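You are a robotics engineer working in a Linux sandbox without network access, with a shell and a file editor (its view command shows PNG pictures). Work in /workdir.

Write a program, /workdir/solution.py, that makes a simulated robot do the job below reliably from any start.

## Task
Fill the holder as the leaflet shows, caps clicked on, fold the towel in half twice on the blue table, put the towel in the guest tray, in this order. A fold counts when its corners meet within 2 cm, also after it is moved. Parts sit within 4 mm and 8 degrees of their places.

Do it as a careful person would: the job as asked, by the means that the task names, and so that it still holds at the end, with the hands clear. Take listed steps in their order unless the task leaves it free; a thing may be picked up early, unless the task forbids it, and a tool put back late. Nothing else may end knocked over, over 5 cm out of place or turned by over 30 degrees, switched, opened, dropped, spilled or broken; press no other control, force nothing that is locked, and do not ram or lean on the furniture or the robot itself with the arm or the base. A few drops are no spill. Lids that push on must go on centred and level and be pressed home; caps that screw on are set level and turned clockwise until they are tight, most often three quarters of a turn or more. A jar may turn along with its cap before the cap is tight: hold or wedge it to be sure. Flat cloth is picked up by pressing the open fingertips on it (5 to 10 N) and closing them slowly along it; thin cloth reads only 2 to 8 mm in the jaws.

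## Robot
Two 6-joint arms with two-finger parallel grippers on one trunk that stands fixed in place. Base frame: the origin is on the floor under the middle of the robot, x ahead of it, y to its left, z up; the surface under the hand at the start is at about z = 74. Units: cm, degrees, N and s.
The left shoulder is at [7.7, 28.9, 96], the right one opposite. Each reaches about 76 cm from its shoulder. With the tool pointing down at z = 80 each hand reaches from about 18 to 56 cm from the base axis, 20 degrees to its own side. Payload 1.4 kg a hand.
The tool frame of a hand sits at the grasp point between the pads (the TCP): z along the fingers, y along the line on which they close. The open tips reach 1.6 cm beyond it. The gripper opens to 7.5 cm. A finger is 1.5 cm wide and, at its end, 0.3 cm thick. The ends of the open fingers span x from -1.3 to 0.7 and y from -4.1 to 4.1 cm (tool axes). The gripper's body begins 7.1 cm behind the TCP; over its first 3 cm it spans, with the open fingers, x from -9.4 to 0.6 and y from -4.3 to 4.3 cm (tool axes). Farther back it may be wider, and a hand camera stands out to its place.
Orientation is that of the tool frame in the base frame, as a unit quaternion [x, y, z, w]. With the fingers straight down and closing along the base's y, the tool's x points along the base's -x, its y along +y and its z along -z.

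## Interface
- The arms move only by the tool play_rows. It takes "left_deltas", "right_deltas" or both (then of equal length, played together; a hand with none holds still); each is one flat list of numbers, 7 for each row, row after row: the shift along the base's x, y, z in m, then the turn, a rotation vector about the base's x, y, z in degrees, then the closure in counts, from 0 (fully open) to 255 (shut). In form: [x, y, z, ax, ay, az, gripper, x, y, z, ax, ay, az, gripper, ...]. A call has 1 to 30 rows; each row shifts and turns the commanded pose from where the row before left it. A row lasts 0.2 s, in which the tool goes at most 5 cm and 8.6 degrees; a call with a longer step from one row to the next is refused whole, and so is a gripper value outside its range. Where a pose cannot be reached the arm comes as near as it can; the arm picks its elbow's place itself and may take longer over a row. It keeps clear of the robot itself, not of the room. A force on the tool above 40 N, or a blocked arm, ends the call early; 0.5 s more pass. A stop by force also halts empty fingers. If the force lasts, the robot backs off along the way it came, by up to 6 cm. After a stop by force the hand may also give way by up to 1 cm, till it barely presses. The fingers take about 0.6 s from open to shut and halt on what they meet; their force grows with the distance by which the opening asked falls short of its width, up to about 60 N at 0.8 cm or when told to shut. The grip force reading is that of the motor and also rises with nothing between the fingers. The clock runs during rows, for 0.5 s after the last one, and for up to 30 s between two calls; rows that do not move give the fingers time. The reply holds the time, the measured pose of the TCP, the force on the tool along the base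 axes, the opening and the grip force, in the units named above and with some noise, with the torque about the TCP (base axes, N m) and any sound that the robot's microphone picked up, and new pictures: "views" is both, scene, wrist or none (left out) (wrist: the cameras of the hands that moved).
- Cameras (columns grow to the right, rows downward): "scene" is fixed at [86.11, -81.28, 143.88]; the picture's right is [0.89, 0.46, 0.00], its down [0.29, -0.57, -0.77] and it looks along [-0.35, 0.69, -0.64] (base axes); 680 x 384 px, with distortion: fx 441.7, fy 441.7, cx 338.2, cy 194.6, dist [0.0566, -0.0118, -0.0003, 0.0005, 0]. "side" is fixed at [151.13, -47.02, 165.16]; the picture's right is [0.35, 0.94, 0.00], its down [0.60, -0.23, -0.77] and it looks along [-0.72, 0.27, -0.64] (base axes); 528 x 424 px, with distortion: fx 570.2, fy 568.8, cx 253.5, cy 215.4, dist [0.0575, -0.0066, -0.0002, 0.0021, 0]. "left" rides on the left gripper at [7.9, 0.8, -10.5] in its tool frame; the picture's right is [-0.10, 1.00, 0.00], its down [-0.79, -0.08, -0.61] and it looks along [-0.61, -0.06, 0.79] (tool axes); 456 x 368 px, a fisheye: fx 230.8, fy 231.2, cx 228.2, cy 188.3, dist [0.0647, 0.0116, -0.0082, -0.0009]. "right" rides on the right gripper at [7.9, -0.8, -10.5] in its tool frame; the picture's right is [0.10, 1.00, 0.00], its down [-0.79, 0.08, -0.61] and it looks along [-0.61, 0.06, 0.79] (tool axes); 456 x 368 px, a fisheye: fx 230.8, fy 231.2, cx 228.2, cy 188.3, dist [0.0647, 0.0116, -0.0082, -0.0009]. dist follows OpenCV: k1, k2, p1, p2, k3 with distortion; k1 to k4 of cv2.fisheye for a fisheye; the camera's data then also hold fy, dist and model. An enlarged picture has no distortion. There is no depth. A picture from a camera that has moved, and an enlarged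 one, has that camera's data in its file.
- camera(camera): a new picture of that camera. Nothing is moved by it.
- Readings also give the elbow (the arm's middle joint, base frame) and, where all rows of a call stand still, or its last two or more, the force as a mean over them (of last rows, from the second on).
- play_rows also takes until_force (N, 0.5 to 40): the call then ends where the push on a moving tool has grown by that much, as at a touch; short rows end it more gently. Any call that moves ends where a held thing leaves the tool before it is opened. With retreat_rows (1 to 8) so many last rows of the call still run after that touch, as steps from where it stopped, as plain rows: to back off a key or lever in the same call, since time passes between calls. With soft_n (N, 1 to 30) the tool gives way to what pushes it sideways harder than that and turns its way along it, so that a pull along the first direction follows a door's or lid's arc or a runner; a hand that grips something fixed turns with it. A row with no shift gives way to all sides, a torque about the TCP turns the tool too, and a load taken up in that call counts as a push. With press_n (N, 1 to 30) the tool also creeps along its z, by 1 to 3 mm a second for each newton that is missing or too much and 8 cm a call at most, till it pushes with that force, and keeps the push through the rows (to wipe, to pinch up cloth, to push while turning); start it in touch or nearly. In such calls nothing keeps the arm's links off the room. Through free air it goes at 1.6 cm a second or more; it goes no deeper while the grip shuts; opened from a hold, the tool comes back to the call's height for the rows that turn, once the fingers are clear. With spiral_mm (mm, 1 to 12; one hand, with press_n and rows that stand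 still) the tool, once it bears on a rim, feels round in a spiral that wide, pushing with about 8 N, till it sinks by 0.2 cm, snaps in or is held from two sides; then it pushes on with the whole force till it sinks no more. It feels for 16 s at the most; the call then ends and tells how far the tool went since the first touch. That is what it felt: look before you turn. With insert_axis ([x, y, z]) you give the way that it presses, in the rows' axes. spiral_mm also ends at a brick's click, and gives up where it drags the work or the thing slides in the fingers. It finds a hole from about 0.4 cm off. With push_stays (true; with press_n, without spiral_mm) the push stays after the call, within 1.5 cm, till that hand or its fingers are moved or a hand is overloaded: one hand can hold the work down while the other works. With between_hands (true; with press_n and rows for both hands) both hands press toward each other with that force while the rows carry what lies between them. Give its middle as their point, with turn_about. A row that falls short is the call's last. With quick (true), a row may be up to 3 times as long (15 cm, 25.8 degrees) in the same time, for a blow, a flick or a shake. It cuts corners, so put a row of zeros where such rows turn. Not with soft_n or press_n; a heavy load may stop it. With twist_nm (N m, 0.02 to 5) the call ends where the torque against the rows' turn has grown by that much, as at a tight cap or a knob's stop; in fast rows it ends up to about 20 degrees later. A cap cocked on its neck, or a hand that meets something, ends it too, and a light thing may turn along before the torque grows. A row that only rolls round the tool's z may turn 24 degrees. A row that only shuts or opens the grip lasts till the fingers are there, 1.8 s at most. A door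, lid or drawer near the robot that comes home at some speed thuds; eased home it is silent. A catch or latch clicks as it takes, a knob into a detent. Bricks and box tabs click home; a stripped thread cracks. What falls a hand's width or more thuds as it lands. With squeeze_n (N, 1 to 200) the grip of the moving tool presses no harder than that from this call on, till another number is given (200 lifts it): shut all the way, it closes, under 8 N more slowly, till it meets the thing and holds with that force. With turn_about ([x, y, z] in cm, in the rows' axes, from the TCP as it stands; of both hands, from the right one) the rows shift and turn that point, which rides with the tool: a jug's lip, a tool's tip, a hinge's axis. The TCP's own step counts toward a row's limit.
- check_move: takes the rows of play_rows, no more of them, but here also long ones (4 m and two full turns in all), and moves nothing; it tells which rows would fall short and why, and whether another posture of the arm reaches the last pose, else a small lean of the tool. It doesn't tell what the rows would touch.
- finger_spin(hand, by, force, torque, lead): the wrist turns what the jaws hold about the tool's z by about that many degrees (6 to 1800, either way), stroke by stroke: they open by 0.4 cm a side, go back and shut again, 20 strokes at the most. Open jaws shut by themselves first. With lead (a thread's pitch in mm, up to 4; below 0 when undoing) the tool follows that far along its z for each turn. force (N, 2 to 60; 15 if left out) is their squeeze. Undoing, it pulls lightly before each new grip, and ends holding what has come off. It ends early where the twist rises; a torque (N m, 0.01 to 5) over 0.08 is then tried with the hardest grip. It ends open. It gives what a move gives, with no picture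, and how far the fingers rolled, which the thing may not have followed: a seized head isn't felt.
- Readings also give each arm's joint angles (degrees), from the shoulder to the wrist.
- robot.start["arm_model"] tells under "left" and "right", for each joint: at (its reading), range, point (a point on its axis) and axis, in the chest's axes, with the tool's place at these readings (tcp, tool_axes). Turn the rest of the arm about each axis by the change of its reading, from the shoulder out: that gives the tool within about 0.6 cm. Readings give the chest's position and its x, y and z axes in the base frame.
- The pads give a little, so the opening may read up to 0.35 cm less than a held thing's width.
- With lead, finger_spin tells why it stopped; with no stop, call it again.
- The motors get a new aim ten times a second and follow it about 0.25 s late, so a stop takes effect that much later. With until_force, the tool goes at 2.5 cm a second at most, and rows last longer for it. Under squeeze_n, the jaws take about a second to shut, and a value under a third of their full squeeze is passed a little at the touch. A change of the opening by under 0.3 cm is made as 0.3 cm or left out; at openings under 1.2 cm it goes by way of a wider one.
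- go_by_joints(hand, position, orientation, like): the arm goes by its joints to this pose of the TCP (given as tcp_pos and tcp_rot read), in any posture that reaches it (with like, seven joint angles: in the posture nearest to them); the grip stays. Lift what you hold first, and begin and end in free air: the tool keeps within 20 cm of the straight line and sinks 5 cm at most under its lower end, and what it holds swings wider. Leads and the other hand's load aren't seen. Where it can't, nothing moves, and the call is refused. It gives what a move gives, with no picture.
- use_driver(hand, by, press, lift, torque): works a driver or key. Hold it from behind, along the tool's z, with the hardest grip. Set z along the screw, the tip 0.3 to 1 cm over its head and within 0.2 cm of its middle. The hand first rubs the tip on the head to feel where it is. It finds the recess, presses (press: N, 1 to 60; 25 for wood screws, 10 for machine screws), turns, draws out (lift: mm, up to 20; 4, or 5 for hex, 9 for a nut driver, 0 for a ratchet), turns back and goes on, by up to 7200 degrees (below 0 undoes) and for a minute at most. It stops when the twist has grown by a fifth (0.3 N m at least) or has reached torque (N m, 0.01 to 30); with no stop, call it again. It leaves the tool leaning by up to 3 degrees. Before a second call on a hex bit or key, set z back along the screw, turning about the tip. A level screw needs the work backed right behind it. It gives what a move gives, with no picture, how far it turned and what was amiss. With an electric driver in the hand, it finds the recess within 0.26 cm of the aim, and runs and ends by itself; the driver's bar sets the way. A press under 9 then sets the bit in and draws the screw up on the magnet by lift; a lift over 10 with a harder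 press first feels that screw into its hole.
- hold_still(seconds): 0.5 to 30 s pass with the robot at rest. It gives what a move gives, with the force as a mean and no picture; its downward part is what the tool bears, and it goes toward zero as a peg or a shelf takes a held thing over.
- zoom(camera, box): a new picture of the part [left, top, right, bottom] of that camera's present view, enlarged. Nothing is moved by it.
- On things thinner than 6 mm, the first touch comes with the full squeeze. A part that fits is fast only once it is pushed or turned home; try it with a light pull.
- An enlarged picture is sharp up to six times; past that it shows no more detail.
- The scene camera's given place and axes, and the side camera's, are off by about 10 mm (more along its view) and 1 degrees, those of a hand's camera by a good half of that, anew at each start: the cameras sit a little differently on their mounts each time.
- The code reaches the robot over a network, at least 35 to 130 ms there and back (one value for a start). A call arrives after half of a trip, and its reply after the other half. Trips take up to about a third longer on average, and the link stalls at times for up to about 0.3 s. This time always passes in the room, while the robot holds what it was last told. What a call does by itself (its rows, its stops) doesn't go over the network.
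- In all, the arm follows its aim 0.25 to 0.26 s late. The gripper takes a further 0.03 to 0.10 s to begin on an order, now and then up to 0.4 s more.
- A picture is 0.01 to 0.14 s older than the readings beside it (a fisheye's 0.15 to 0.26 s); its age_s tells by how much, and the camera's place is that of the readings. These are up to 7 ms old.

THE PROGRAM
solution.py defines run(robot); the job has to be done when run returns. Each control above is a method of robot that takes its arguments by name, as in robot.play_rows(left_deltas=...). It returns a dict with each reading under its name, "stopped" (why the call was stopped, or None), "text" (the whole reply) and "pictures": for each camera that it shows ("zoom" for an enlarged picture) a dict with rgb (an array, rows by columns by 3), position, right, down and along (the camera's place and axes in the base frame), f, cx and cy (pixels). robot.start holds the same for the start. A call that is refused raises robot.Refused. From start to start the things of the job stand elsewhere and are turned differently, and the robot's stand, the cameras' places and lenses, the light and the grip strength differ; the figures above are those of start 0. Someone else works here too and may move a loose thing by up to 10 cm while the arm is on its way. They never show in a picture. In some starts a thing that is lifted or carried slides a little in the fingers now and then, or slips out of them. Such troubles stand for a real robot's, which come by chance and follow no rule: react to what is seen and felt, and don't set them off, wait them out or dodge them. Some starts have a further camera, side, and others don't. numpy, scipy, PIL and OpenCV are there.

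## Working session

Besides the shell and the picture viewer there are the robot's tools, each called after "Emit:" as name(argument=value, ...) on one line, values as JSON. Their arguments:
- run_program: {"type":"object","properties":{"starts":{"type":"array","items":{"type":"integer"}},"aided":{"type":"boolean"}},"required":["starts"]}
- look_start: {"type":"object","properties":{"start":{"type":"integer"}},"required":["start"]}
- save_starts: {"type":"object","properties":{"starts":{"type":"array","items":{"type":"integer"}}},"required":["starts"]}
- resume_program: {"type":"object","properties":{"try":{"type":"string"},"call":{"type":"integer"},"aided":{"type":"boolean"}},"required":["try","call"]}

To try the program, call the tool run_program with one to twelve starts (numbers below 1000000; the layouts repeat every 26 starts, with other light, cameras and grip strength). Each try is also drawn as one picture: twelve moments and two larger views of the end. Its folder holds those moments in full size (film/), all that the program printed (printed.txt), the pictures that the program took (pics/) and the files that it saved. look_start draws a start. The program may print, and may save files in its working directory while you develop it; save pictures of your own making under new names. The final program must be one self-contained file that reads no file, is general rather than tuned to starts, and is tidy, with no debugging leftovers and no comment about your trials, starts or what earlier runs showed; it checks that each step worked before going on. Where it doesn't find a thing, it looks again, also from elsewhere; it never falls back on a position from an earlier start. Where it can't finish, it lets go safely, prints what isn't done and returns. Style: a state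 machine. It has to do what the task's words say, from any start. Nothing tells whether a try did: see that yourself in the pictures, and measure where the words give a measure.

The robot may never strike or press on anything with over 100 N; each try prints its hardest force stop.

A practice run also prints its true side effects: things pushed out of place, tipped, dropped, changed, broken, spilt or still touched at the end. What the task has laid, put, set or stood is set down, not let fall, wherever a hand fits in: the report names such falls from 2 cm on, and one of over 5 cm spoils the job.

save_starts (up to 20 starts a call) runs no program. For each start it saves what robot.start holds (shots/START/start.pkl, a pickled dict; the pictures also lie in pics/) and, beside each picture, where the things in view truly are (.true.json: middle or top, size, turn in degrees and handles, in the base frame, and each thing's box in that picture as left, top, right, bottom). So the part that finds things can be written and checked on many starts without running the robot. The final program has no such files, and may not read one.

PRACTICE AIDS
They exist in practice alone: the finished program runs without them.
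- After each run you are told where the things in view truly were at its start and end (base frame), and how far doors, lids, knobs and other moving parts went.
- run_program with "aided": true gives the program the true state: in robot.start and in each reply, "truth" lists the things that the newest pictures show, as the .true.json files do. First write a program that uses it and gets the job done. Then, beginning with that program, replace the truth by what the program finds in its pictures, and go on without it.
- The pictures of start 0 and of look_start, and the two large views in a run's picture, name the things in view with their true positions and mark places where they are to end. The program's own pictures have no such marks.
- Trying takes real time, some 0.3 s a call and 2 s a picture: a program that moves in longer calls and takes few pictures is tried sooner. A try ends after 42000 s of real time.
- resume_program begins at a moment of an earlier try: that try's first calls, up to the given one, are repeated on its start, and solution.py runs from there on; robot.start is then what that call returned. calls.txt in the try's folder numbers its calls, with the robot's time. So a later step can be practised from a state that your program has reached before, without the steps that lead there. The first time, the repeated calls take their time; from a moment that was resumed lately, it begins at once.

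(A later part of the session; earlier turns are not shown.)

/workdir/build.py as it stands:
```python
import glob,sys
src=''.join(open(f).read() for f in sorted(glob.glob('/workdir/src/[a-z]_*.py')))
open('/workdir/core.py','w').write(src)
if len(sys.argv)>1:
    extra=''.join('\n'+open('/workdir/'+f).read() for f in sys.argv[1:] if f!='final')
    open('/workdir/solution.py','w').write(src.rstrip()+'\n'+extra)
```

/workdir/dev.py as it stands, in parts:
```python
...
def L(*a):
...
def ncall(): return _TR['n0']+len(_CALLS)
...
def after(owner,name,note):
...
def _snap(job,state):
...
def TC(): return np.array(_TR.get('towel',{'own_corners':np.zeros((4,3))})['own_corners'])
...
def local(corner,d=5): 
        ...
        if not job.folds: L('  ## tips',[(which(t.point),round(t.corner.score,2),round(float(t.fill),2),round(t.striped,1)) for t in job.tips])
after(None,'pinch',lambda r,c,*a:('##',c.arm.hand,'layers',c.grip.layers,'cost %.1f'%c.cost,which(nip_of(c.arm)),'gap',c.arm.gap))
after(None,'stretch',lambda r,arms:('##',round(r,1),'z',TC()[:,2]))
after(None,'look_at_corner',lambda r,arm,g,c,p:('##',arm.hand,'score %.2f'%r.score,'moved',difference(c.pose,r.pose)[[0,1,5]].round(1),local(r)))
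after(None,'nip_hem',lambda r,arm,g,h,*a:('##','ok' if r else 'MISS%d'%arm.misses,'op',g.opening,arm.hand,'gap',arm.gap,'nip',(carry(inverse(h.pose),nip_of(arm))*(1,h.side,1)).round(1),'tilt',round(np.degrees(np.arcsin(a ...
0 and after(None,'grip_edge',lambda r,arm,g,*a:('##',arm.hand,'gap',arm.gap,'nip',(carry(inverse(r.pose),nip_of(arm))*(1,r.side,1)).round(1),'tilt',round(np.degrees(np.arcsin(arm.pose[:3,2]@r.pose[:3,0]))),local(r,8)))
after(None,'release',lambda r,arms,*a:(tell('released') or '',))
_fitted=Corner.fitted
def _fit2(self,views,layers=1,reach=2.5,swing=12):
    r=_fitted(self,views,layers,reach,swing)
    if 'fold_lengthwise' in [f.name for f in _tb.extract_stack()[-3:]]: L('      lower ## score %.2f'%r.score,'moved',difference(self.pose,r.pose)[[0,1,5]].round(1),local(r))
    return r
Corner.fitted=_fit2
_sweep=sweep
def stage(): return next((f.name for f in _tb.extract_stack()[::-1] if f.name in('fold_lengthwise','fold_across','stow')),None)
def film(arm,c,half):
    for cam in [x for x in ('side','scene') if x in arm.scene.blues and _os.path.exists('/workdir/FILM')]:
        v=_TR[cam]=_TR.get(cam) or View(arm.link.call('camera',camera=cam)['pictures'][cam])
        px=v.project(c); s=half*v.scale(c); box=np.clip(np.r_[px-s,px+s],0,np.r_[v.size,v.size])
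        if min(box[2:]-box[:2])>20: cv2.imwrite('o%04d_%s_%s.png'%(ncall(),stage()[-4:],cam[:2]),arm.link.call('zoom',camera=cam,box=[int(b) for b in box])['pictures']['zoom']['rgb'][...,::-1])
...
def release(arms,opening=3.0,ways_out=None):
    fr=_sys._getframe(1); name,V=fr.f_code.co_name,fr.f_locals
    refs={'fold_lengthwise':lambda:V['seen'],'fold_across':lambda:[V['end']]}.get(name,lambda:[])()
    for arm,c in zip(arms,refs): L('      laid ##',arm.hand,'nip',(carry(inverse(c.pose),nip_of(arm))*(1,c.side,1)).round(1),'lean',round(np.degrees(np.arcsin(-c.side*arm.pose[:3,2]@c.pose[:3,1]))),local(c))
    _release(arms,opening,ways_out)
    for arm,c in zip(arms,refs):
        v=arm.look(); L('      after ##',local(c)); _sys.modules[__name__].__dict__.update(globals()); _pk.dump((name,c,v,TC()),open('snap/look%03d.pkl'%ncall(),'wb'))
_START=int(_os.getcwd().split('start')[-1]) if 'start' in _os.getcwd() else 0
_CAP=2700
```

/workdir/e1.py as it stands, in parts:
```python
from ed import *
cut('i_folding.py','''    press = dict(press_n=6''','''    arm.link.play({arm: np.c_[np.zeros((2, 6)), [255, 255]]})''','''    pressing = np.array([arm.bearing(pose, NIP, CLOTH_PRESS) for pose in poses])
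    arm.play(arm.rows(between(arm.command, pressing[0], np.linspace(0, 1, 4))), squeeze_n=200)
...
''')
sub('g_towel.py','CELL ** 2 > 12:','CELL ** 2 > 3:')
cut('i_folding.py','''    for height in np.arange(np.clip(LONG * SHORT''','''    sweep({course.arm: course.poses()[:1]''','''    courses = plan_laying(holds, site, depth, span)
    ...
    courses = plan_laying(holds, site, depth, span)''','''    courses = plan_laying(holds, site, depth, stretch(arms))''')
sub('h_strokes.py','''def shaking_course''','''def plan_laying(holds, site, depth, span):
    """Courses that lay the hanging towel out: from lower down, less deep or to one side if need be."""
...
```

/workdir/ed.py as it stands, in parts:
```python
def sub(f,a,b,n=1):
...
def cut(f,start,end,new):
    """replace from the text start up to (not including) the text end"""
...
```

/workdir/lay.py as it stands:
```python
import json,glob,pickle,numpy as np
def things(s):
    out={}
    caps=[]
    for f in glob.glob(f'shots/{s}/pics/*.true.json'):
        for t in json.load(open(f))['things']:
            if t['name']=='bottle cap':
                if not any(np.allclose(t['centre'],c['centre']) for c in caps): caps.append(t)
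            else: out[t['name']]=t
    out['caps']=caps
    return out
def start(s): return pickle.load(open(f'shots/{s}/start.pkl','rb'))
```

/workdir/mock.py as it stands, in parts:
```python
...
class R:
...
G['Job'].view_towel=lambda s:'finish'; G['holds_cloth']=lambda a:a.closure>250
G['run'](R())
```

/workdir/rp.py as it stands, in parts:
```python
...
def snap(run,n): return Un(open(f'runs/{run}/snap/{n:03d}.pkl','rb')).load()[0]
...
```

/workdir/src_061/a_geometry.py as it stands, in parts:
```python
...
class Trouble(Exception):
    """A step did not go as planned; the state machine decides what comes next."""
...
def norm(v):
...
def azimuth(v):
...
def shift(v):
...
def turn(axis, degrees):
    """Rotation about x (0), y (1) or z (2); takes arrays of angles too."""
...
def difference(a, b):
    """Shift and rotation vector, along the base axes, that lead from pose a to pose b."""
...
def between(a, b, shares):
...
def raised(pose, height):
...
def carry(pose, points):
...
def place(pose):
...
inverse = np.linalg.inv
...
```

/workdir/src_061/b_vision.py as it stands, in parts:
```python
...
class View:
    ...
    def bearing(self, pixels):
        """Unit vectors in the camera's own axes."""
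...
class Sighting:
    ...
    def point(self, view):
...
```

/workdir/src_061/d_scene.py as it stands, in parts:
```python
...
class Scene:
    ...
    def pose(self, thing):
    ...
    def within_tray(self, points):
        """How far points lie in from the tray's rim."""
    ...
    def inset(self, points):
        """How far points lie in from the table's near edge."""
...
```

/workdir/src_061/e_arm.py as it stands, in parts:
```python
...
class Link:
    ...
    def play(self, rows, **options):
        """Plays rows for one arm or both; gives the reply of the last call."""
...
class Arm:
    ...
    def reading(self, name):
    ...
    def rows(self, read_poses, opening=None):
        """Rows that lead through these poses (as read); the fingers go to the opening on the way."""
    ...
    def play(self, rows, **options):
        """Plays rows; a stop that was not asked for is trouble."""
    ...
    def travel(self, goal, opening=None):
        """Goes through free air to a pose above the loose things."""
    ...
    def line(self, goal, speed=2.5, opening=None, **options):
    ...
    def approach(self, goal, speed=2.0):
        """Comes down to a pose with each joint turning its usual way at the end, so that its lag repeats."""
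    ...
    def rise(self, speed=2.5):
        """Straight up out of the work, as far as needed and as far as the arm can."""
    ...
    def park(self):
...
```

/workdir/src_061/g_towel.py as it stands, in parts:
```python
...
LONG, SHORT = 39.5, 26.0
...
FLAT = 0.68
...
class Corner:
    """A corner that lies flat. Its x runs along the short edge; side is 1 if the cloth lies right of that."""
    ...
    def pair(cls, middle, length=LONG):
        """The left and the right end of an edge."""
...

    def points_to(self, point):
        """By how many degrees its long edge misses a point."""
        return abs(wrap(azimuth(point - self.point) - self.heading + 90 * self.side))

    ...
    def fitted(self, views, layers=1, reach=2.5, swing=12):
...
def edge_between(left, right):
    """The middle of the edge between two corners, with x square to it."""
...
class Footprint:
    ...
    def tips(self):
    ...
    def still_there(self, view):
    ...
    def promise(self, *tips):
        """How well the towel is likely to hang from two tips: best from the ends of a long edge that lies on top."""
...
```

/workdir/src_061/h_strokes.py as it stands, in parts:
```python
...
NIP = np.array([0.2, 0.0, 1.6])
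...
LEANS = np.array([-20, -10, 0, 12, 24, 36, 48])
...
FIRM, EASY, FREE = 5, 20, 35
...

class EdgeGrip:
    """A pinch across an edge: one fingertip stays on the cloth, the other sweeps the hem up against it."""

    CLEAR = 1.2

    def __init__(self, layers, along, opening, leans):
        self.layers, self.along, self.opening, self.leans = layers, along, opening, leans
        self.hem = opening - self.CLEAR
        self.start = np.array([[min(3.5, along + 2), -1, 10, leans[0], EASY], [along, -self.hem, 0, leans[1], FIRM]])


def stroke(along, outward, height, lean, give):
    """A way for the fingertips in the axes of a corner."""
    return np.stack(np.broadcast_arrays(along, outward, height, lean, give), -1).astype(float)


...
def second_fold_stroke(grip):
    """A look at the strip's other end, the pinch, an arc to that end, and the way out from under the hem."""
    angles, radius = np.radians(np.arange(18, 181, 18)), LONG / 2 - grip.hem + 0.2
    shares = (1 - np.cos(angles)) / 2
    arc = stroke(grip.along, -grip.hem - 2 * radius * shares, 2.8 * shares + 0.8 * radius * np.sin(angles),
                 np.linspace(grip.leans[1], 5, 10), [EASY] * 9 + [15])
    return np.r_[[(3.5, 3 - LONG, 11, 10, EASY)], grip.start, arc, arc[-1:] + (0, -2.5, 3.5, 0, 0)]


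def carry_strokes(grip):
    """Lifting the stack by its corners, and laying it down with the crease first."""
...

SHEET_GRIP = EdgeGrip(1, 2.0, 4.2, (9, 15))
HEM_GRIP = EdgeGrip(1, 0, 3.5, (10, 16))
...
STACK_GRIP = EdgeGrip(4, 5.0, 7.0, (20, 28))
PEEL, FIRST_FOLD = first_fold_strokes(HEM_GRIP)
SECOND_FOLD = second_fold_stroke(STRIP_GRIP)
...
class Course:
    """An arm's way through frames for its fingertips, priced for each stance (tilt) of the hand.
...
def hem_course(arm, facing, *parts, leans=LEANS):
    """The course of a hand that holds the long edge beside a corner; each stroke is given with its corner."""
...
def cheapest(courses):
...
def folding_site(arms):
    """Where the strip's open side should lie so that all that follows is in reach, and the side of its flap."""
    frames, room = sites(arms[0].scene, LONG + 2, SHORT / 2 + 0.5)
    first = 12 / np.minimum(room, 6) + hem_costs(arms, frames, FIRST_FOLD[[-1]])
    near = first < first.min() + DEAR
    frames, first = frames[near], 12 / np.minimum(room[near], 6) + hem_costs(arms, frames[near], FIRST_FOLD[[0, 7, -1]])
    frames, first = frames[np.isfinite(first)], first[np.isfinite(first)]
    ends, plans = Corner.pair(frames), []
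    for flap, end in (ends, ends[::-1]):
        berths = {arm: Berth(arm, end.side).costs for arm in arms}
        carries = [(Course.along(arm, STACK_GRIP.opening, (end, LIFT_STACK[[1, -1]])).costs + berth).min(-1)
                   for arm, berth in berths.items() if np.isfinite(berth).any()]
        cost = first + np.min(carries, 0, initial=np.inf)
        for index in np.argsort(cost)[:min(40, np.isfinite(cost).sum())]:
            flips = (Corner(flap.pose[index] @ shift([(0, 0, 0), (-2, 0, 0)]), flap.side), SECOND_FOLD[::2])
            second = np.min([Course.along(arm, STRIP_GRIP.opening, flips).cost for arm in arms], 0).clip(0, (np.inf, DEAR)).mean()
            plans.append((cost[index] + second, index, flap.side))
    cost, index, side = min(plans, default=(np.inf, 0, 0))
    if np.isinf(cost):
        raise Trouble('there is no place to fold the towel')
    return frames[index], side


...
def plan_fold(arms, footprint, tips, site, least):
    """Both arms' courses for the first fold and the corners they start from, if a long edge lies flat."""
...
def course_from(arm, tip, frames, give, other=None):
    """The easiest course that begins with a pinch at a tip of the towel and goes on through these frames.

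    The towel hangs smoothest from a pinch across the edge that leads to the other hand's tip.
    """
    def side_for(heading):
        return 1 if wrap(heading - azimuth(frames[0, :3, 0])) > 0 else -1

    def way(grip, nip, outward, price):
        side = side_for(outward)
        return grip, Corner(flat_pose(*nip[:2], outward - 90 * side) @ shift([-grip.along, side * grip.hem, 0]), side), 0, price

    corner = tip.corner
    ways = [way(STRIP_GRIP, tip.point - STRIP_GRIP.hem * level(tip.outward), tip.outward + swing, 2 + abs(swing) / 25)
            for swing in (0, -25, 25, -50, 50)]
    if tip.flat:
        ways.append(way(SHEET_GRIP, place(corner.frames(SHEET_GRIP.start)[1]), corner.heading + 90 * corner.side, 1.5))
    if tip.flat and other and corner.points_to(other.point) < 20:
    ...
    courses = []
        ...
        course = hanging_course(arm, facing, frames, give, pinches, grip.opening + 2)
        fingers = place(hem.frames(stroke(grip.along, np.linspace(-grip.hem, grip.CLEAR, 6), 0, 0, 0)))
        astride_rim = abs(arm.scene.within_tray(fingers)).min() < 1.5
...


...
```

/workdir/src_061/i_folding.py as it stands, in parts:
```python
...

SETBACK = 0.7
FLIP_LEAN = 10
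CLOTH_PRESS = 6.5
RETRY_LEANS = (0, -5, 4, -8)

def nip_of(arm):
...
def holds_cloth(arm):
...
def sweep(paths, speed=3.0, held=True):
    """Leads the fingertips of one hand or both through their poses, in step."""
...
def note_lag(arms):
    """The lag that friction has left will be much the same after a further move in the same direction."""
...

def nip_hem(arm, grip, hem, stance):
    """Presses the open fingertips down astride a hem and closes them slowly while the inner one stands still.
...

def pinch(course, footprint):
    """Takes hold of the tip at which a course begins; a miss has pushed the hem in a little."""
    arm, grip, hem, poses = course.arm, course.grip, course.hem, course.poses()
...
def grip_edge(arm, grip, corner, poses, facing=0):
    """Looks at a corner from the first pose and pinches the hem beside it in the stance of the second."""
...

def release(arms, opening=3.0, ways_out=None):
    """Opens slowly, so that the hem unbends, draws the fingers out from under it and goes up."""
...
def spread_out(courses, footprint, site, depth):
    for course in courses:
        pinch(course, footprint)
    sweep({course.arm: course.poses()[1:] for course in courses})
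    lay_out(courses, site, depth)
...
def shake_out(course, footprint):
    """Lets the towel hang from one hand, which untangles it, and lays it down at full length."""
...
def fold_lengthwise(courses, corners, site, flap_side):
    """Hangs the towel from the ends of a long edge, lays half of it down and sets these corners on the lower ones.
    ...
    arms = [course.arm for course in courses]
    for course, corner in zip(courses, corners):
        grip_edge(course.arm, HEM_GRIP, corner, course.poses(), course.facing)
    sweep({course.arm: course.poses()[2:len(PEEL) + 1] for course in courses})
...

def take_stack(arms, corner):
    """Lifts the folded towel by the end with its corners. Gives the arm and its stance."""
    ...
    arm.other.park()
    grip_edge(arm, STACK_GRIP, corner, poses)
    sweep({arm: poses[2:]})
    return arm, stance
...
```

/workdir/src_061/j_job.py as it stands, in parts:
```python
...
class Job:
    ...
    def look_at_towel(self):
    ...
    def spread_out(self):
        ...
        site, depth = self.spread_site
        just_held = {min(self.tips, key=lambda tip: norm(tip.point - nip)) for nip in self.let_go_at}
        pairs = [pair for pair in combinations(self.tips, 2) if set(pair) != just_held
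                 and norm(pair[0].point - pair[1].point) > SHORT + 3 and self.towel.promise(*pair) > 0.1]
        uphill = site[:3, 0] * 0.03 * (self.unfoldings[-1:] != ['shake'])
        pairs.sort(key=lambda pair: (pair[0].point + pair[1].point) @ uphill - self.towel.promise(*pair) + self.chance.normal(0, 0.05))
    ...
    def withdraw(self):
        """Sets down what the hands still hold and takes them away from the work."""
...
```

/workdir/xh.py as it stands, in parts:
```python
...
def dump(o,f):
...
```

```bash
cd /workdir && cat > p1.py <<'E'
from ed import *
cut('h_strokes.py','class EdgeGrip:','def stroke(','''class EdgeGrip:
    """A pinch across an edge: one fingertip bears on the cloth, the other sweeps the hem up against it."""

    def __init__(self, layers, along, opening, lean, press=5.0, clear=1.0, floor=-0.3, squeeze=200):
        self.layers, self.along, self.opening, self.press, self.clear = layers, along, opening, press, clear
        self.hem, self.gaps = opening - clear, np.linspace(opening, 1 + 0.3 * layers, 8)
        leans = np.minimum(np.degrees(np.arcsin(0.43 * layers / (self.gaps + 0.3))), lean)
        self.leans, self.squeeze = leans[[0, -1]], squeeze
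        self.outer_finger = stroke(along, self.gaps - self.hem, floor, leans, 0)
        self.start = np.array([[min(3.5, along + 2), -1, 10, leans[0], EASY], [along, -self.hem, 0, leans[-1], FIRM]])


''')
cut('h_strokes.py','SHEET_GRIP =','PEEL, FIRST','''SHEET_GRIP = EdgeGrip(1, 2.0, 4.2, 15)
HEM_GRIP = EdgeGrip(1, 0, 3.5, 15)
STRIP_GRIP = EdgeGrip(2, 6.5, 5.0, 22)
STACK_GRIP = EdgeGrip(4, 5.0, 7.0, 30, 7.0)
''')
sub('h_strokes.py','grip.CLEAR, 6)','grip.clear, 6)')
sub('g_towel.py','''    def points_to(self, point):''','''    def moved(self, along, outward):
        return Corner(self.pose @ shift([along, self.side * outward, 0]), self.side)

    def points_to(self, point):''')
sub('i_folding.py','''SETBACK = 0.7
FLIP_LEAN = 10
CLOTH_PRESS = 6.5
''','''SETBACKS = (0.3, 1.2)
FLIP_LEAN = 10
''')
sub('i_folding.py','RETRY_LEANS = (0, -5, 4, -8)','RETRY_LEANS = (0, 4, -4, 8)')
cut('i_folding.py','def nip_hem(','def release(','''def sight_corner(arm, corner, layers, reach=2.5):
    seen = corner.fitted([arm.look()], layers, reach)
    if seen.score < FLAT - 0.15:
        raise Trouble('a corner of the towel does not lie as it did')
    return seen


class Pinch:
    """A hand that takes the hem beside a corner. It looks from the first pose and pinches in the stance of the second."""

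    def __init__(self, arm, grip, corner, poses, facing=0):
        self.arm, self.grip, self.corner, self.facing, self.outlook = arm, grip, corner, facing, poses[0]
        self.stance = inverse(corner.hem(facing).frames(grip.start)[1]) @ poses[1]
        self.poses = self.stray = None

    def aim(self):
        self.corner = sight_corner(self.arm, self.corner, self.grip.layers)

    def hover(self):
        """Brings the open fingertips just over the hem. After a miss the hand leans a little otherwise."""
        arm, grip = self.arm, self.grip
        arm.rise()
        arm.travel(self.outlook, grip.opening)
        self.aim()
        hem = self.corner.hem(self.facing)
        outer_finger = hem.frames(grip.outer_finger + (0, 0, 0, RETRY_LEANS[arm.misses % 4], 0))
        self.poses = outer_finger @ shift(np.outer(grip.gaps / 2, [0, -hem.side, 0])) @ self.stance
        arm.line(raised(self.poses[0], 4))
        arm.approach(raised(self.poses[0], 1.8))

    def pressing(self):
        """The rows that set the fingertips down and press, and those that close them slowly."""
        arm, grip = self.arm, self.grip
        touch = arm.bearing(self.poses[0], NIP, 0)
        poses = np.array([arm.bearing(pose, NIP, grip.press) for pose in self.poses])
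        down = np.r_[between(arm.command, touch, [0, 0.4, 0.75, 1]), between(touch, poses[0], [0, 0.5, 1])]
        return arm.rows(down), arm.rows(np.r_[poses, poses[[-1, -1]]], np.r_[grip.gaps[1:], 0, 0])

    def note_stray(self):
        """How far along the hem and outward the fingertips have come down beside their aim."""
        hem = self.corner.hem(self.facing)
        along, outward, _ = (nip_of(self.arm) - carry(self.poses[0], NIP)) @ hem.pose[:3, :3]
        self.stray = np.array([along, hem.side * outward, 0, 0, 0])


class TipPinch(Pinch):
    """A hand that takes the tip at which a course begins; a miss has pushed the hem in a little."""

    def __init__(self, course, footprint):
        super().__init__(course.arm, course.grip, course.hem, course.poses()[[2, 0]])
        self.footprint = footprint

    def aim(self):
        if self.poses is not None:
            self.corner = self.corner.moved(0, -0.7)
        elif not self.footprint.still_there(self.arm.look()):
            raise Trouble('the towel has been moved')


def take_hold(*pinches):
    link = pinches[0].arm.link
    for _ in range(3):
        for pinch in pinches:
            pinch.hover()
        arms = [pinch.arm for pinch in pinches]
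        down, closing = zip(*(pinch.pressing() for pinch in pinches))
        if link.play(dict(zip(arms, down)), squeeze_n=pinches[0].grip.squeeze)['stopped']:
            raise Trouble('the fingers have met something on their way down')
        for pinch in pinches:
            pinch.note_stray()
        if link.play(dict(zip(arms, closing)))['stopped']:
            link.play({arm: [[0, 0, 0, 0, 0, 0, 255]] for arm in arms})
        for arm in arms:
            arm.misses = 0 if holds_cloth(arm) else arm.misses + 1
        pinches = [pinch for pinch in pinches if pinch.arm.misses]
        if not pinches:
            return
        for pinch in pinches:
            pinch.arm.grip(1.5)
    raise Trouble('the fingers have missed the towel')


''')
sub('i_folding.py','''    for course in courses:
        pinch(course, footprint)
''','''    take_hold(*(TipPinch(course, footprint) for course in courses))
''')
sub('i_folding.py','    pinch(course, footprint)\n','    take_hold(TipPinch(course, footprint))\n')
cut('i_folding.py','''    for course, corner in zip(courses, corners):
        grip_edge''','def take_stack','''    pinches = [Pinch(course.arm, HEM_GRIP, corner, course.poses(), course.facing) for course, corner in zip(courses, corners)]
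    take_hold(*pinches)
    sweep({course.arm: course.poses()[2:len(PEEL) + 1] for course in courses})
    lower = Corner.pair(site, LONG + 0.6)

    def follow(rows, speed, setbacks=SETBACKS):
        ends = [corner.moved(0, -setback) for corner, setback in zip(lower, setbacks[::-flap_side])]
        sweep({course.arm: hem_course(course.arm, course.facing, (end, rows + pinch.stray)).poses(course.costs.argmin())
               for course, pinch, end in zip(courses, pinches, ends)}, speed)

    follow(FIRST_FOLD[:-4], 2, (0, 0))
    for look in range(4):
        seen = [corner.fitted([arm.look()], 1, 4 if look else 6, 20) for arm, corner in zip(arms, lower)]
        length = norm(seen[0].point - seen[1].point)
        if min(corner.score for corner in seen) < FLAT - 0.1 or abs(length - LONG) > 1.5:
            follow(FIRST_FOLD[[-7, -9, 0]], 2)
            return None
        expected, lower = lower, Corner.pair(edge_between(*seen), length)
        if look and max(norm(corner.point - before.point) for corner, before in zip(lower, expected)) < 1:
            break
        follow(FIRST_FOLD[[-4]], 1.5, (0, 0))
    follow(FIRST_FOLD[-3:-1], 1.5)
    note_lag(arms)
    follow(FIRST_FOLD[-1:], 1)
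    release(arms)
    return edge_between(*lower)


def fold_across(arms, flap, end):
    """Flips one end of the strip onto the other; half way, the hand looks where that one lies by now."""
    course = cheapest(Course.along(arm, STRIP_GRIP.opening, (flap, SECOND_FOLD)) for arm in arms)
    arm, pinch = course.arm, Pinch(course.arm, STRIP_GRIP, flap, course.poses())
    arm.other.park()
    take_hold(pinch)

    def arc_to(corner):
        arc = SECOND_FOLD[2:]
        from_flap, to_end = pinch.corner.frames(arc), Corner(corner.pose, flap.side).moved(0, LONG).frames(arc + pinch.stray * (1, -1, 0, 0, 0))
        shares = np.linspace(0, 1.1, len(arc)).clip(0, 1)
        frames = np.concatenate([between(a, b, [share]) for a, b, share in zip(from_flap, to_end, shares)])
        way = Course(arm, frames @ turn(0, flap.side * FLIP_LEAN * shares), arc[:, 4], 3, leans=flap.side * LEANS[2:])
        return way.poses(course.costs.argmin())

    sweep({arm: arc_to(end)[:7]}, 2.5)
    end = sight_corner(arm, end, 2, 4)
    poses = arc_to(end)
    sweep({arm: poses[7:-2]}, 2)
    note_lag([arm])
    sweep({arm: poses[-2:-1]}, 1.5)
    release([arm], 3.0, [poses[-1:]])


''')
sub('i_folding.py','    grip_edge(arm, STACK_GRIP, corner, poses)\n','    take_hold(Pinch(arm, STACK_GRIP, corner, poses))\n')
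sub('h_strokes.py','''"""A look at the strip's other end, the pinch, an arc to that end, and the way out from under the hem."""''','''"""The pinch, an arc to the strip's other end, and the way out from under the hem."""''')
sub('h_strokes.py','np.r_[[(3.5, 3 - LONG, 11, 10, EASY)], grip.start, arc,','np.r_[grip.start, arc,')
sub('h_strokes.py','(flap.pose[index] @ shift([(0, 0, 0), (-2, 0, 0)]), flap.side), SECOND_FOLD[::2])','(flap.pose[index] @ shift([(0, 0, 0), (-2, 0, 0)]), flap.side), SECOND_FOLD[1::2])')
sub('j_job.py','''        just_held = {min(self.tips, key=lambda tip: norm(tip.point - nip)) for nip in self.let_go_at}
        pairs = [pair for pair in combinations(self.tips, 2) if set(pair) != just_held
                 and norm(pair[0].point - pair[1].point) > SHORT + 3 and self.towel.promise(*pair) > 0.1]
''','''        just_held = {tip for tip in self.tips for nip in self.let_go_at if norm(tip.point - nip) < 10}
        least = 0.1 + 0.5 * (self.unfoldings[-2:] == ['spread'] * 2)
        pairs = [pair for pair in combinations(self.tips, 2) if norm(pair[0].point - pair[1].point) > SHORT + 3
                 and self.towel.promise(*pair) > (2 if set(pair) <= just_held else least)]
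''')
E
python p1.py && ./tl 060_start142 355 450 | cut -c1-220; ./tl 060_start148 460 490 | cut -c1-220
```

```text
### 060_start142
363 A970 open 0.95 [c0* c3* c2* c1*] | nip_hem ok op 3.5 L gap 0.4 nip [-0.4 -3.1 0.8] tilt 12 side -1 {1: [-1.5,-2.7,0.2]} | L1 c1:1.2 0.4 | nip_hem ok op 3.5 R gap 0.25 nip [0.6 -2.5 0.1] tilt 13 side 1 {0: [0.7,-1.7,0
404 A1031 open 1.0 [c3* c0* c1* c2*] | nip_hem ok op 3.5 L gap 0.18 nip [0.2 -2.4 0.3] tilt 13 side 1 {2: [1.9,-1.1,0.3]} | L1 c2:2.1 0.18 | nip_hem ok op 3.5 R gap 0.22 nip [0.5 -2.2 -0 ] tilt 13 side 1 {3: [0.3,-1.1,1.
443 A1025 open 1.0 [c1* c0* c3* c2*] | look L 0.91 moved [0.1 0.1 2 ] {1: [-1.0,0.1,0.3]} 

### 060_start148
468 A761 open 0.76 [c1* x* x* x] | nip_hem ok op 4.2 L gap 0.37 nip [2.5 -1.8 0.5] tilt 6 side -1 {2: [-1.2,-0.5,2.0]} | L1 c2:3.9 0.37 
485 A502 open 0.51 [x c0* x* x c2] 
```

```bash
cd /workdir && python build.py && cat pf.py && ls runs/060_start142/snap | tr '\n' ' '; cat rp.py
```

```text
from rp import *
run=sys.argv[1]
for n in map(int,sys.argv[2:]):
    job=snap(run,n); s=job.scene; site,_=job.fold_site; sp,depth=job.spread_site; f=job.towel
    print(n,'fold site',place(site),azimuth(site[:3,0]).round(),s.inset(place(site)).round(1),'spread',place(sp),azimuth(sp[:3,0]).round(),s.inset(place(sp)).round(1),depth)
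    for i,t in enumerate(job.tips): print('  ',i,t.point[:2],'inset %.1f'%s.inset(t.point),'score %.2f'%t.corner.score,'side',t.corner.side,'head %.0f'%t.corner.heading,t.flat,'like %.2f'%t.likeness,[ (a.hand[0],effort(a,Course.along(a,3.5,(t.corner,PEEL)).options,3.5).min(-1).round(1).tolist()) for a in job.arms])
    for (i,a),(j,b) in combinations(enumerate(job.tips),2):
        if norm(a.point-b.point)>29:
            tips=sorted((a,b),key=lambda tip:-tip.point@sp[:3,1])
            middles=raised(between(edge_between(*tips),sp@shift([-5,0,0]),[0.1,0.3,0.55,0.8,1]),np.array([17,23,27,29,29]))
            ends=Corner.pair(middles,norm(a.point-b.point)-8)
            print('     pair',i,j,'promise %.2f'%f.promise(a,b),[round(course_from(arm,tip,e.pose,FREE).cost,1) for arm,tip,e in zip(job.arms,tips,ends)])
000.pkl 026.pkl 035.pkl 042.pkl 052.pkl 063.pkl 073.pkl 084.pkl 094.pkl 105.pkl 116.pkl 127.pkl 138.pkl 149.pkl 155.pkl 156.pkl 166.pkl 179.pkl 189.pkl 202.pkl 213.pkl 227.pkl 230.pkl 241.pkl 255.pkl 263.pkl 267.pkl 280.pkl 285.pkl 313.pkl 325.pkl 352.pkl 363.pkl 391.pkl 404.pkl 431.pkl 443.pkl 489.pkl 500.pkl 525.pkl 531.pkl 559.pkl 566.pkl look488.pkl look489.pkl look525.pkl """offline replay helpers"""
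import pickle,glob,os,sys
import core
from core import *
import lay
np.set_printoptions(precision=2,suppress=True,linewidth=200,legacy='1.25')
class Un(pickle.Unpickler):
    def find_class(self,m,n): return getattr(core,n) if hasattr(core,n) and 'numpy' not in m and m!='builtins' else super().find_class(m,n)
def snap(run,n): return Un(open(f'runs/{run}/snap/{n:03d}.pkl','rb')).load()[0]
def calls(run):
    C=pickle.load(open(f'runs/{run}/calls.pkl','rb'))
    n0=int(open(f'runs/{run}/log.txt').read().split('call ')[1].split()[0])
    return {n0+i+1:c for i,c in enumerate(C)}
def picture(run,C,n):
    (cam,p),=C[n][2]['pictures'].items(); p=dict(p); p['rgb']=cv2.imread(f'runs/{run}/my/{n:03d}_{cam}.png')[...,::-1].copy(); return cam,p
def start(run):
    f=f'runs/{run}/start.pkl'
    return pickle.load(open(f,'rb')) if os.path.exists(f) else lay.start(int(run.split('start')[1]))
class Fake:
    class Refused(Exception): pass
    def __init__(s,run): s.start=start(run)
def draw(view,pts,col=(255,0,0),img=None,z=2):
    if img is None: img=cv2.resize(np.clip(view.image,0,255).astype(np.uint8),None,fx=z,fy=z,interpolation=cv2.INTER_CUBIC)
    for p in view.project(np.reshape(pts,(-1,3))):
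        if np.isfinite(p).all() and abs(p).max()<5000: cv2.circle(img,tuple(np.round((p+.5)*z-.5).astype(int).tolist()),1,col,-1)
    return img
def show(imgs,cols=3,f='v/a.png'):
    h=max(i.shape[0] for i in imgs); w=max(i.shape[1] for i in imgs); rows=-(-len(imgs)//cols)
    M=np.zeros((rows*h,min(cols,len(imgs))*w,3),np.uint8)
    for k,i in enumerate(imgs): M[k//cols*h:k//cols*h+i.shape[0],k%cols*w:k%cols*w+i.shape[1]]=i
    cv2.imwrite(f,M[...,::-1])
COL=np.array([(0,200,0),(255,128,0),(0,0,255),(255,100,170),(150,60,220),(255,255,255),(70,100,140),(230,200,30),(120,70,30),(150,150,150),(0,0,0),(60,0,0)],np.uint8)
def survey_views(run,job,last=30):
    S=start(run); C=calls(run); cal=job.scene.calibration; cnt={}; out=[]
    for cam,p in list(S['pictures'].items())+[picture(run,C,n) for n in C if n<=last and C[n][0]=='camera']:
        v=View(p,job.scene.blues.get(cam)); v.camera=cam; v.shot=cnt[cam]=cnt.get(cam,-1)+1; cal.aim(v); out.append(v)
    return out
def top(v,c,z,r=24,cell=.2):
    ax=np.arange(-r,r,cell); P=grid(ax+c[0],ax+c[1],[z]).reshape(len(ax),len(ax),3)[::-1,::-1]
    return v.sample(v.image,v.project(P)).astype(np.uint8).copy(),COL[v.label_at(P)]
```

```bash
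cd /workdir && cat > pf.py <<'E'
from rp import *
run=sys.argv[1]
for n in map(int,sys.argv[2:]):
    job=snap(run,n); s=job.scene; site,_=job.fold_site; sp,depth=job.spread_site; f=job.towel
    print(n,'fold site',place(site),azimuth(site[:3,0]).round(),s.inset(place(site)).round(1),'spread',place(sp),azimuth(sp[:3,0]).round(),s.inset(place(sp)).round(1),depth)
    for i,t in enumerate(job.tips): print('  ',i,t.point[:2],'score %.2f'%t.corner.score,'side',t.corner.side,'head %.0f'%t.corner.heading,t.flat,[ (a.hand[0],[round(hem_course(a,fc,(t.corner,PEEL)).cost,1) for fc in (1,-1)]) for a in job.arms])
    for (i,a),(j,b) in combinations(enumerate(job.tips),2):
        if norm(a.point-b.point)>29: print('     pair',i,j,'promise %.2f'%f.promise(a,b))
    print('   plan',plan_fold(job.arms,f,job.tips,site,0.82) is not None)
E
python pf.py 060_start142 325 363 404
```

```text
325 fold site [34.81 11.6  74.  ] -8.0 11.5 spread [33.36 20.61 74.  ] 16.0 10.0 26
   0 [48.38  1.62] score 0.75 side -1 head 28 True [('l', [inf, 1.4]), ('r', [1.3, 1.3])]
   1 [62.88  7.62] score 0.84 side 1 head -162 True [('l', [9.9, inf]), ('r', [inf, inf])]
   2 [52.38 46.12] score 0.85 side -1 head -162 True [('l', [7.7, 7.7]), ('r', [inf, inf])]
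   3 [31.63 37.12] score 0.91 side 1 head 23 True [('l', [1.1, 1.1]), ('r', [40.0, inf])]
     pair 0 2 promise 1.60
     pair 0 3 promise 2.63
     pair 1 2 promise 2.69
     pair 1 3 promise 1.50
   plan False
363 fold site [34.81 11.6  74.  ] -8.0 11.5 spread [33.36 20.61 74.  ] 16.0 10.0 26
   0 [40.38  3.12] score 0.75 side -1 head 19 True [('l', [inf, 1.1]), ('r', [1.2, 2.0])]
   1 [64.13  8.87] score 0.88 side 1 head -166 True [('l', [27.4, 28.6]), ('r', [inf, inf])]
   2 [54.13 47.37] score 0.97 side -1 head -168 True [('l', [8.5, 8.5]), ('r', [inf, inf])]
   3 [31.63 40.87] score 0.73 side 1 head 13 True [('l', [1.1, 1.1]), ('r', [inf, inf])]
     pair 0 2 promise 1.60
     pair 0 3 promise 2.58
     pair 1 2 promise 2.68
     pair 1 3 promise 1.60
   plan False
404 fold site [34.81 11.6  74.  ] -8.0 11.5 spread [33.36 20.61 74.  ] 16.0 10.0 26
   0 [37.88  4.87] score 0.75 side -1 head 13 True [('l', [inf, 1.1]), ('r', [1.2, 4.2])]
   1 [62.88  8.87] score 0.91 side 1 head -169 True [('l', [27.2, 27.6]), ('r', [inf, inf])]
   2 [55.88 47.87] score 0.95 side -1 head -170 True [('l', [26.1, 26.1]), ('r', [inf, inf])]
   3 [31.13 43.62] score 0.92 side 1 head 9 True [('l', [1.1, 1.3]), ('r', [inf, inf])]
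     pair 0 2 promise 1.60
     pair 0 3 promise 2.63
     pair 1 2 promise 2.66
     pair 1 3 promise 1.60
   plan False
```

```bash
cd /workdir && python - <<'E'
s=open('dev.py').read()
i=s.index("after(None,'pinch'"); j=s.index("after(None,'release'")
s=s[:i]+'''after(None,'stretch',lambda r,arms:('##',round(r,1),'z',TC()[:,2]))
def keep(name,c,v): _sys.modules[__name__].__dict__.update(globals()); _pk.dump((name,c,v,TC()),open('snap/look%03d.pkl'%ncall(),'wb'))
_look=Arm.look
def _look2(self): _TR['view']=v=_look(self); return v
Arm.look=_look2
after(None,'sight_corner',lambda r,arm,c,n,*a:('##',arm.hand,'score %.2f'%r.score,'moved',difference(c.pose,r.pose)[[0,1,5]].round(1),local(r),keep('sight%d'%n,r,_TR['view']) or ''))
_take_hold=take_hold
def take_hold(*P):
    n=ncall(); _take_hold(*P)
    for p in P:
        arm,h=p.arm,p.corner.hem(p.facing)
        L('      nip_hem ## op',p.grip.opening,arm.hand,'calls',ncall()-n,'gap',arm.gap,arm.reading('finger_force'),'stray',p.stray[:2].round(1),'nip',(carry(inverse(h.pose),nip_of(arm))*(1,h.side,1)).round(1),'tilt',round(np.degrees(np.arcsin(arm.pose[:3,2]@h.pose[:3,0]))),'side',h.side,local(h,8))
'''+s[j:]
s=s.replace("_sys.modules[__name__].__dict__.update(globals()); _pk.dump((name,c,v,TC()),open('snap/look%03d.pkl'%ncall(),'wb'))\n_START","keep(name,c,v)\n_START")
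s=s.replace("if f.name in('fold_lengthwise','fold_across','stow'))","if f.name in('fold_lengthwise','fold_across','stow','cycle'))")
open('dev.py','w').write(s)
E
cat > x2.py <<'E'
_rng=np.random.default_rng(_START)
def oblique(arm,corner,name,layers):
    for row in ([3.5,-1,10,10,EASY],[1,7,8,15,EASY]):
        c=Course.along(arm,7,(corner,np.array([row],float)))
        if np.isfinite(c.cost):
            arm.rise(); arm.travel(c.poses()[0],7.5); v=arm.look(); corner=corner.fitted([v],layers,3) if row[1]<0 else corner; keep(name,corner,v)
    L('  ## STACK',name,'score %.2f'%corner.score,local(corner,40)); return corner
def variant():
    global STACK_GRIP,LIFT_STACK,LAY_STACK
    v=dict(along=_rng.choice([3.5,5.5]),h=_rng.choice([1.3,2.8]),sq=_rng.choice([12,200]),lean=_rng.choice([26,36]))
    STACK_GRIP=EdgeGrip(4,v['along'],7.0,v['lean'],7.0,squeeze=int(v['sq'])); STACK_GRIP.leans[1]=28
    LIFT_STACK,LAY_STACK=carry_strokes(STACK_GRIP); LAY_STACK[-1,2]=v['h']; L('  ## VARIANT',{k:float(x) for k,x in v.items()})
def cycle(job,corner,home):
    variant()
    c=cheapest(Course.along(arm,7,(corner,LIFT_STACK),(home,LAY_STACK),leans=corner.side*LEANS) for arm in job.arms); arm,P=c.arm,c.poses(); n=len(LIFT_STACK)
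    arm.other.park(); take_hold(Pinch(arm,STACK_GRIP,corner,P)); sweep({arm:P[2:n+1]}); arm.look(); L('  ## hang gap',arm.gap,arm.reading('finger_force'),(TC()-nip_of(arm))[:,2].round(1))
    sweep({arm:P[n+1:]},2); L('  ## laid',local(home,30)); release([arm],4.0)
    return arm,oblique(arm,home,'cycle',4)
def pat(arm,corner):
    deep=sorted(y for _,y,_ in local(corner,40).values())[1]-0.1
    rows=stroke(1.5,[2,2,deep,2,2],[5,.15,.15,.15,5],0,8); c=Course.along(arm,1,(corner,rows)); P=c.poses()
    arm.line(raised(P[0],3),opening=0.0); arm.line(P[0]); arm.approach(raised(P[1],1)); arm.line(P[1],.7); arm.line(P[2],.5); L('  ## patting',round(deep,1),'nip',(carry(inverse(corner.pose),nip_of(arm))*(1,corner.side,1)).round(1),local(corner,40))
    arm.line(P[3],1); arm.rise(); L('  ## patted',local(corner,40)); return oblique(arm,corner,'pat',4)
_stow=Job.stow
def stow(job):
    global STACK_GRIP,LIFT_STACK,LAY_STACK
    home=corner=job.ends[1]; L('== cycles call',ncall(),'real %.0f'%(_tm.time()-_T0)); _snap(job,'stow')
    spread=lambda:norm((TC()[:,None]-TC())[...,:2]).max()
    try:
        arm=cheapest(Course.along(arm,7,(corner,LIFT_STACK)) for arm in job.arms).arm; arm.other.park(); corner=oblique(arm,corner,'folded',4)
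        for k in range(4):
            if spread()>4.5 or _tm.time()-_T0>_CAP+500: break
            arm,corner=cycle(job,corner,home); job.ends[1]=corner
        if spread()<4.5: job.ends[1]=pat(arm,corner)
    except Trouble as e:
        L('   TROUBLE in cycles',e)
        if any(map(holds_cloth,job.arms)): raise
    if spread()>4.5: return undo(job)
    variant(); return _stow(job)
Job.stow=stow
def undo(job):
    global STRIP_GRIP,SHEET_GRIP
    if _tm.time()-_T0>_CAP+300: job.withdraw(); return None
    L('== undo call',ncall(),'real %.0f'%(_tm.time()-_T0)); old=STRIP_GRIP,SHEET_GRIP; mode=int(_rng.integers(2)); f=job.look_at_towel(); up=.5*(job.scene.within_tray(f.middle)>0)
    STRIP_GRIP=SHEET_GRIP=EdgeGrip(1,2.0,4.0,12,1.0,0.5,1.4+up) if mode else EdgeGrip(0,2.0,3.0,0,2.0,-1.5,1.2+up); L('  ## UNDO mode',mode)
    job.tips=[min(f.tips(),key=lambda t:norm(t.point-job.ends[1].point))]; job.folds=job.tries=0; job.unfoldings=[]
    try: return job.shake_out()
    finally: STRIP_GRIP,SHEET_GRIP=old
_finish=Job.finish
def finish(job):
    corner=job.ends[1]; arm=min(job.arms,key=lambda a:norm(place(a.pose)-corner.point)); oblique(arm,corner,'tray',4.7)
    return undo(job)
Job.finish=finish
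E
python build.py dev.py x2.py && cat > mock2.py <<'E'
import sys; src=open('/workdir/mock.py').read().replace("G['run'](R())",'''
G['keep']=lambda *a:None; G['_TR']['view']=None; G['look_at_tray']=lambda a:None; G['fixed_views']=lambda *a:[]; G['Scene'].tray_moved=lambda *a:False
job,state=G['resumed'](R()); job.link.readings['left_finger_force']=job.link.readings['right_finger_force']=30
site,side=job.fold_site=G['folding_site'](job.arms); print(job.fold_lengthwise())
job.ends=G['Corner'].pair(site)[::side]; print(job.fold_across())
G['TC']=lambda:np.tile(job.ends[1].point,(4,1)); G['Job'].look_at_towel=lambda s:s.towel
print(job.stow()); print(job.finish()); job.tips=job.towel.tips(); print(job.spread_out())
'''); exec(src)
E
cat resume.txt; time python mock2.py 058_start107 396; grep -v '^[0-9]' runs/mock_start107/log.txt | cut -c1-150 | head -70
```

```text
058_start107/snap/396.pkl
view_towel
view_towel
view_towel
view_towel
view_towel
== fold_lengthwise call 396 real 12
      sight_corner ## left score 1.00 moved [0. 0. 0.] {} 
      approach [-0.07 -0.04  0.14 -0.11  0.45 -0.08]
      sight_corner ## right score 1.00 moved [0. 0. 0.] {} 
      approach [-0.1  -0.08  0.01 -0.37  0.15 -0.04]
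      nip_hem ## op 3.5 left calls 8 gap 0.4 30 stray [-0.6  1.2] nip [-0.8 -0.1 -1. ] tilt 11 side -1 {}
      nip_hem ## op 3.5 right calls 8 gap 0.4 30 stray [-0.4  1.2] nip [-0.5 -0.1 -1. ] tilt 12 side 1 {}
  ## released [[44.5, -33.2, 75.9], [43.9, -35.4, 74.8], [42.5, -35.3, 75.1], [43.1, -33.7, 74.8]] open 0.27 d03,12 1.5 1.4 01,23 2.3 1.7 02,13 2.9 1.
      release 
== fold_across call 412 real 13
      sight_corner ## left score 1.00 moved [0. 0. 0.] {} 
      approach [-0.07 -0.05  0.14 -0.44 -0.13 -0.02]
      nip_hem ## op 5.0 left calls 5 gap 0.4 30 stray [-1.1  0.3] nip [ 5.5 -2.6 -1.2] tilt 11 side 1 {}
      sight_corner ## left score 1.00 moved [0. 0. 0.] {} 
  ## released [[44.5, -33.2, 75.9], [43.9, -35.4, 74.8], [42.5, -35.3, 75.1], [43.1, -33.7, 74.8]] open 0.27 d03,12 1.5 1.4 01,23 2.3 1.7 02,13 2.9 1.
      release 
== cycles call 424 real 13
  ## STACK folded score 1.00 {0: [-0.0, -0.0, 0.0], 1: [-0.0, -0.0, 0.0], 2: [-0.0, -0.0, 0.0], 3: [-0.0, -0.0, 0.0]}
  ## VARIANT {'along': 3.5, 'h': 2.8, 'sq': 200.0, 'lean': 26.0}
      sight_corner ## right score 1.00 moved [0. 0. 0.] {0: [-0.0, -0.0, 0.0], 1: [-0.0, -0.0, 0.0], 2: [-0.0, -0.0, 0.0], 3: [-0.0, -0.0, 0.0]} 
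      approach [-0.1  -0.08  0.01  0.16  0.36  0.09]
      nip_hem ## op 7.0 right calls 6 gap 0.4 30 stray [-1.7  1.6] nip [ 1.6 -2.7 -2.2] tilt 9 side -1 {0: [-0.0, -0.0, 0.0], 1: [-0.0, -0.0, 0.0], 2:
  ## hang gap 0.4 30 [-23. -23. -23. -23.]
  ## laid {0: [-0.0, -0.0, 0.0], 1: [-0.0, -0.0, 0.0], 2: [-0.0, -0.0, 0.0], 3: [-0.0, -0.0, 0.0]}
  ## released [[35.554530080602454, -8.590707640471289, 74.0], [35.554530080602454, -8.590707640471289, 74.0], [35.554530080602454, -8.590707640471289
      release 
  ## STACK cycle score 1.00 {0: [-0.0, -0.0, 0.0], 1: [-0.0, -0.0, 0.0], 2: [-0.0, -0.0, 0.0], 3: [-0.0, -0.0, 0.0]}
  ## VARIANT {'along': 5.5, 'h': 2.8, 'sq': 12.0, 'lean': 36.0}
      sight_corner ## right score 1.00 moved [0. 0. 0.] {0: [-0.0, -0.0, 0.0], 1: [-0.0, -0.0, 0.0], 2: [-0.0, -0.0, 0.0], 3: [-0.0, -0.0, 0.0]} 
      approach [-0.1  -0.08  0.01  0.16  0.36  0.09]
      nip_hem ## op 7.0 right calls 6 gap 0.4 30 stray [-1.8  1.6] nip [ 3.6 -2.7 -2.4] tilt 10 side -1 {0: [-0.0, -0.0, 0.0], 1: [-0.0, -0.0, 0.0], 2
  ## hang gap 0.4 30 [-23. -23. -23. -23.]
  ## laid {0: [-0.0, -0.0, 0.0], 1: [-0.0, -0.0, 0.0], 2: [-0.0, -0.0, 0.0], 3: [-0.0, -0.0, 0.0]}
  ## released [[35.554530080602454, -8.590707640471289, 74.0], [35.554530080602454, -8.590707640471289, 74.0], [35.554530080602454, -8.590707640471289
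      release 
  ## STACK cycle score 1.00 {0: [-0.0, -0.0, 0.0], 1: [-0.0, -0.0, 0.0], 2: [-0.0, -0.0, 0.0], 3: [-0.0, -0.0, 0.0]}
  ## VARIANT {'along': 5.5, 'h': 1.3, 'sq': 12.0, 'lean': 26.0}
      sight_corner ## right score 1.00 moved [0. 0. 0.] {0: [-0.0, -0.0, 0.0], 1: [-0.0, -0.0, 0.0], 2: [-0.0, -0.0, 0.0], 3: [-0.0, -0.0, 0.0]} 
      approach [-0.1  -0.08  0.01  0.16  0.36  0.09]
      nip_hem ## op 7.0 right calls 6 gap 0.4 30 stray [-1.8  1.6] nip [ 3.5 -2.8 -2.3] tilt 9 side -1 {0: [-0.0, -0.0, 0.0], 1: [-0.0, -0.0, 0.0], 2:
  ## hang gap 0.4 30 [-23. -23. -23. -23.]
  ## laid {0: [-0.0, -0.0, 0.0], 1: [-0.0, -0.0, 0.0], 2: [-0.0, -0.0, 0.0], 3: [-0.0, -0.0, 0.0]}
  ## released [[35.554530080602454, -8.590707640471289, 74.0], [35.554530080602454, -8.590707640471289, 74.0], [35.554530080602454, -8.590707640471289
      release 
  ## STACK cycle score 1.00 {0: [-0.0, -0.0, 0.0], 1: [-0.0, -0.0, 0.0], 2: [-0.0, -0.0, 0.0], 3: [-0.0, -0.0, 0.0]}
  ## VARIANT {'along': 3.5, 'h': 1.3, 'sq': 12.0, 'lean': 36.0}
      sight_corner ## right score 1.00 moved [0. 0. 0.] {0: [-0.0, -0.0, 0.0], 1: [-0.0, -0.0, 0.0], 2: [-0.0, -0.0, 0.0], 3: [-0.0, -0.0, 0.0]} 
      approach [-0.1  -0.08  0.01  0.16  0.36  0.09]
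      nip_hem ## op 7.0 right calls 6 gap 0.4 30 stray [-1.7  1.6] nip [ 1.6 -2.7 -2.3] tilt 10 side -1 {0: [-0.0, -0.0, 0.0], 1: [-0.0, -0.0, 0.0], 2
  ## hang gap 0.4 30 [-23. -23. -23. -23.]
  ## laid {0: [-0.0, -0.0, 0.0], 1: [-0.0, -0.0, 0.0], 2: [-0.0, -0.0, 0.0], 3: [-0.0, -0.0, 0.0]}
  ## released [[35.554530080602454, -8.590707640471289, 74.0], [35.554530080602454, -8.590707640471289, 74.0], [35.554530080602454, -8.590707640471289
      release 
  ## STACK cycle score 1.00 {0: [-0.0, -0.0, 0.0], 1: [-0.0, -0.0, 0.0], 2: [-0.0, -0.0, 0.0], 3: [-0.0, -0.0, 0.0]}
      approach [-0.1  -0.08  0.01  0.16  0.37  0.  ]
  ## patting -0.1 nip [ 1.5 -0.1  0.1] {0: [-0.0, -0.0, 0.0], 1: [-0.0, -0.0, 0.0], 2: [-0.0, -0.0, 0.0], 3: [-0.0, -0.0, 0.0]}
  ## patted {0: [-0.0, -0.0, 0.0], 1: [-0.0, -0.0, 0.0], 2: [-0.0, -0.0, 0.0], 3: [-0.0, -0.0, 0.0]}
  ## STACK pat score 1.00 {0: [-0.0, -0.0, 0.0], 1: [-0.0, -0.0, 0.0], 2: [-0.0, -0.0, 0.0], 3: [-0.0, -0.0, 0.0]}
  ## VARIANT {'along': 5.5, 'h': 1.3, 'sq': 12.0, 'lean': 36.0}
== stow call 490 real 14
      sight_corner ## right score 1.00 moved [0. 0. 0.] {0: [-0.0, -0.0, 0.0], 1: [-0.0, -0.0, 0.0], 2: [-0.0, -0.0, 0.0], 3: [-0.0, -0.0, 0.0]} 
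      approach [-0.1  -0.08  0.01  0.16  0.36  0.09]
      nip_hem ## op 7.0 right calls 6 gap 0.4 30 stray [-1.8  1.6] nip [ 3.6 -2.7 -2.4] tilt 10 side -1 {0: [-0.0, -0.0, 0.0], 1: [-0.0, -0.0, 0.0], 2
  ## released [[35.554530080602454, -8.590707640471289, 74.0], [35.554530080602454, -8.590707640471289, 74.0], [35.554530080602454, -8.590707640471289
      release 
  ## STACK tray score 1.00 {0: [-0.0, -0.0, 0.0], 1: [-0.0, -0.0, 0.0], 2: [-0.0, -0.0, 0.0], 3: [-0.0, -0.0, 0.0]}
== undo call 504 real 15
  ## UNDO mode 0
== shake_out call 504 real 15
      approach [-0.07 -0.05  0.14 -0.39  0.17 -0.15]
real	0m17.263s
user	0m16.288s
sys	0m1.139s
```

```bash
cd /workdir && sed -i "s|if x in arm.scene.blues and _os.path.exists('/workdir/FILM')\]:|if x in arm.scene.blues and _os.path.exists('/workdir/FILM')][:1]:|" dev.py && python build.py dev.py x2.py && rm -rf runs/058_start1{0[0-689],[12]?}/snap
```

```text
(no output)
```

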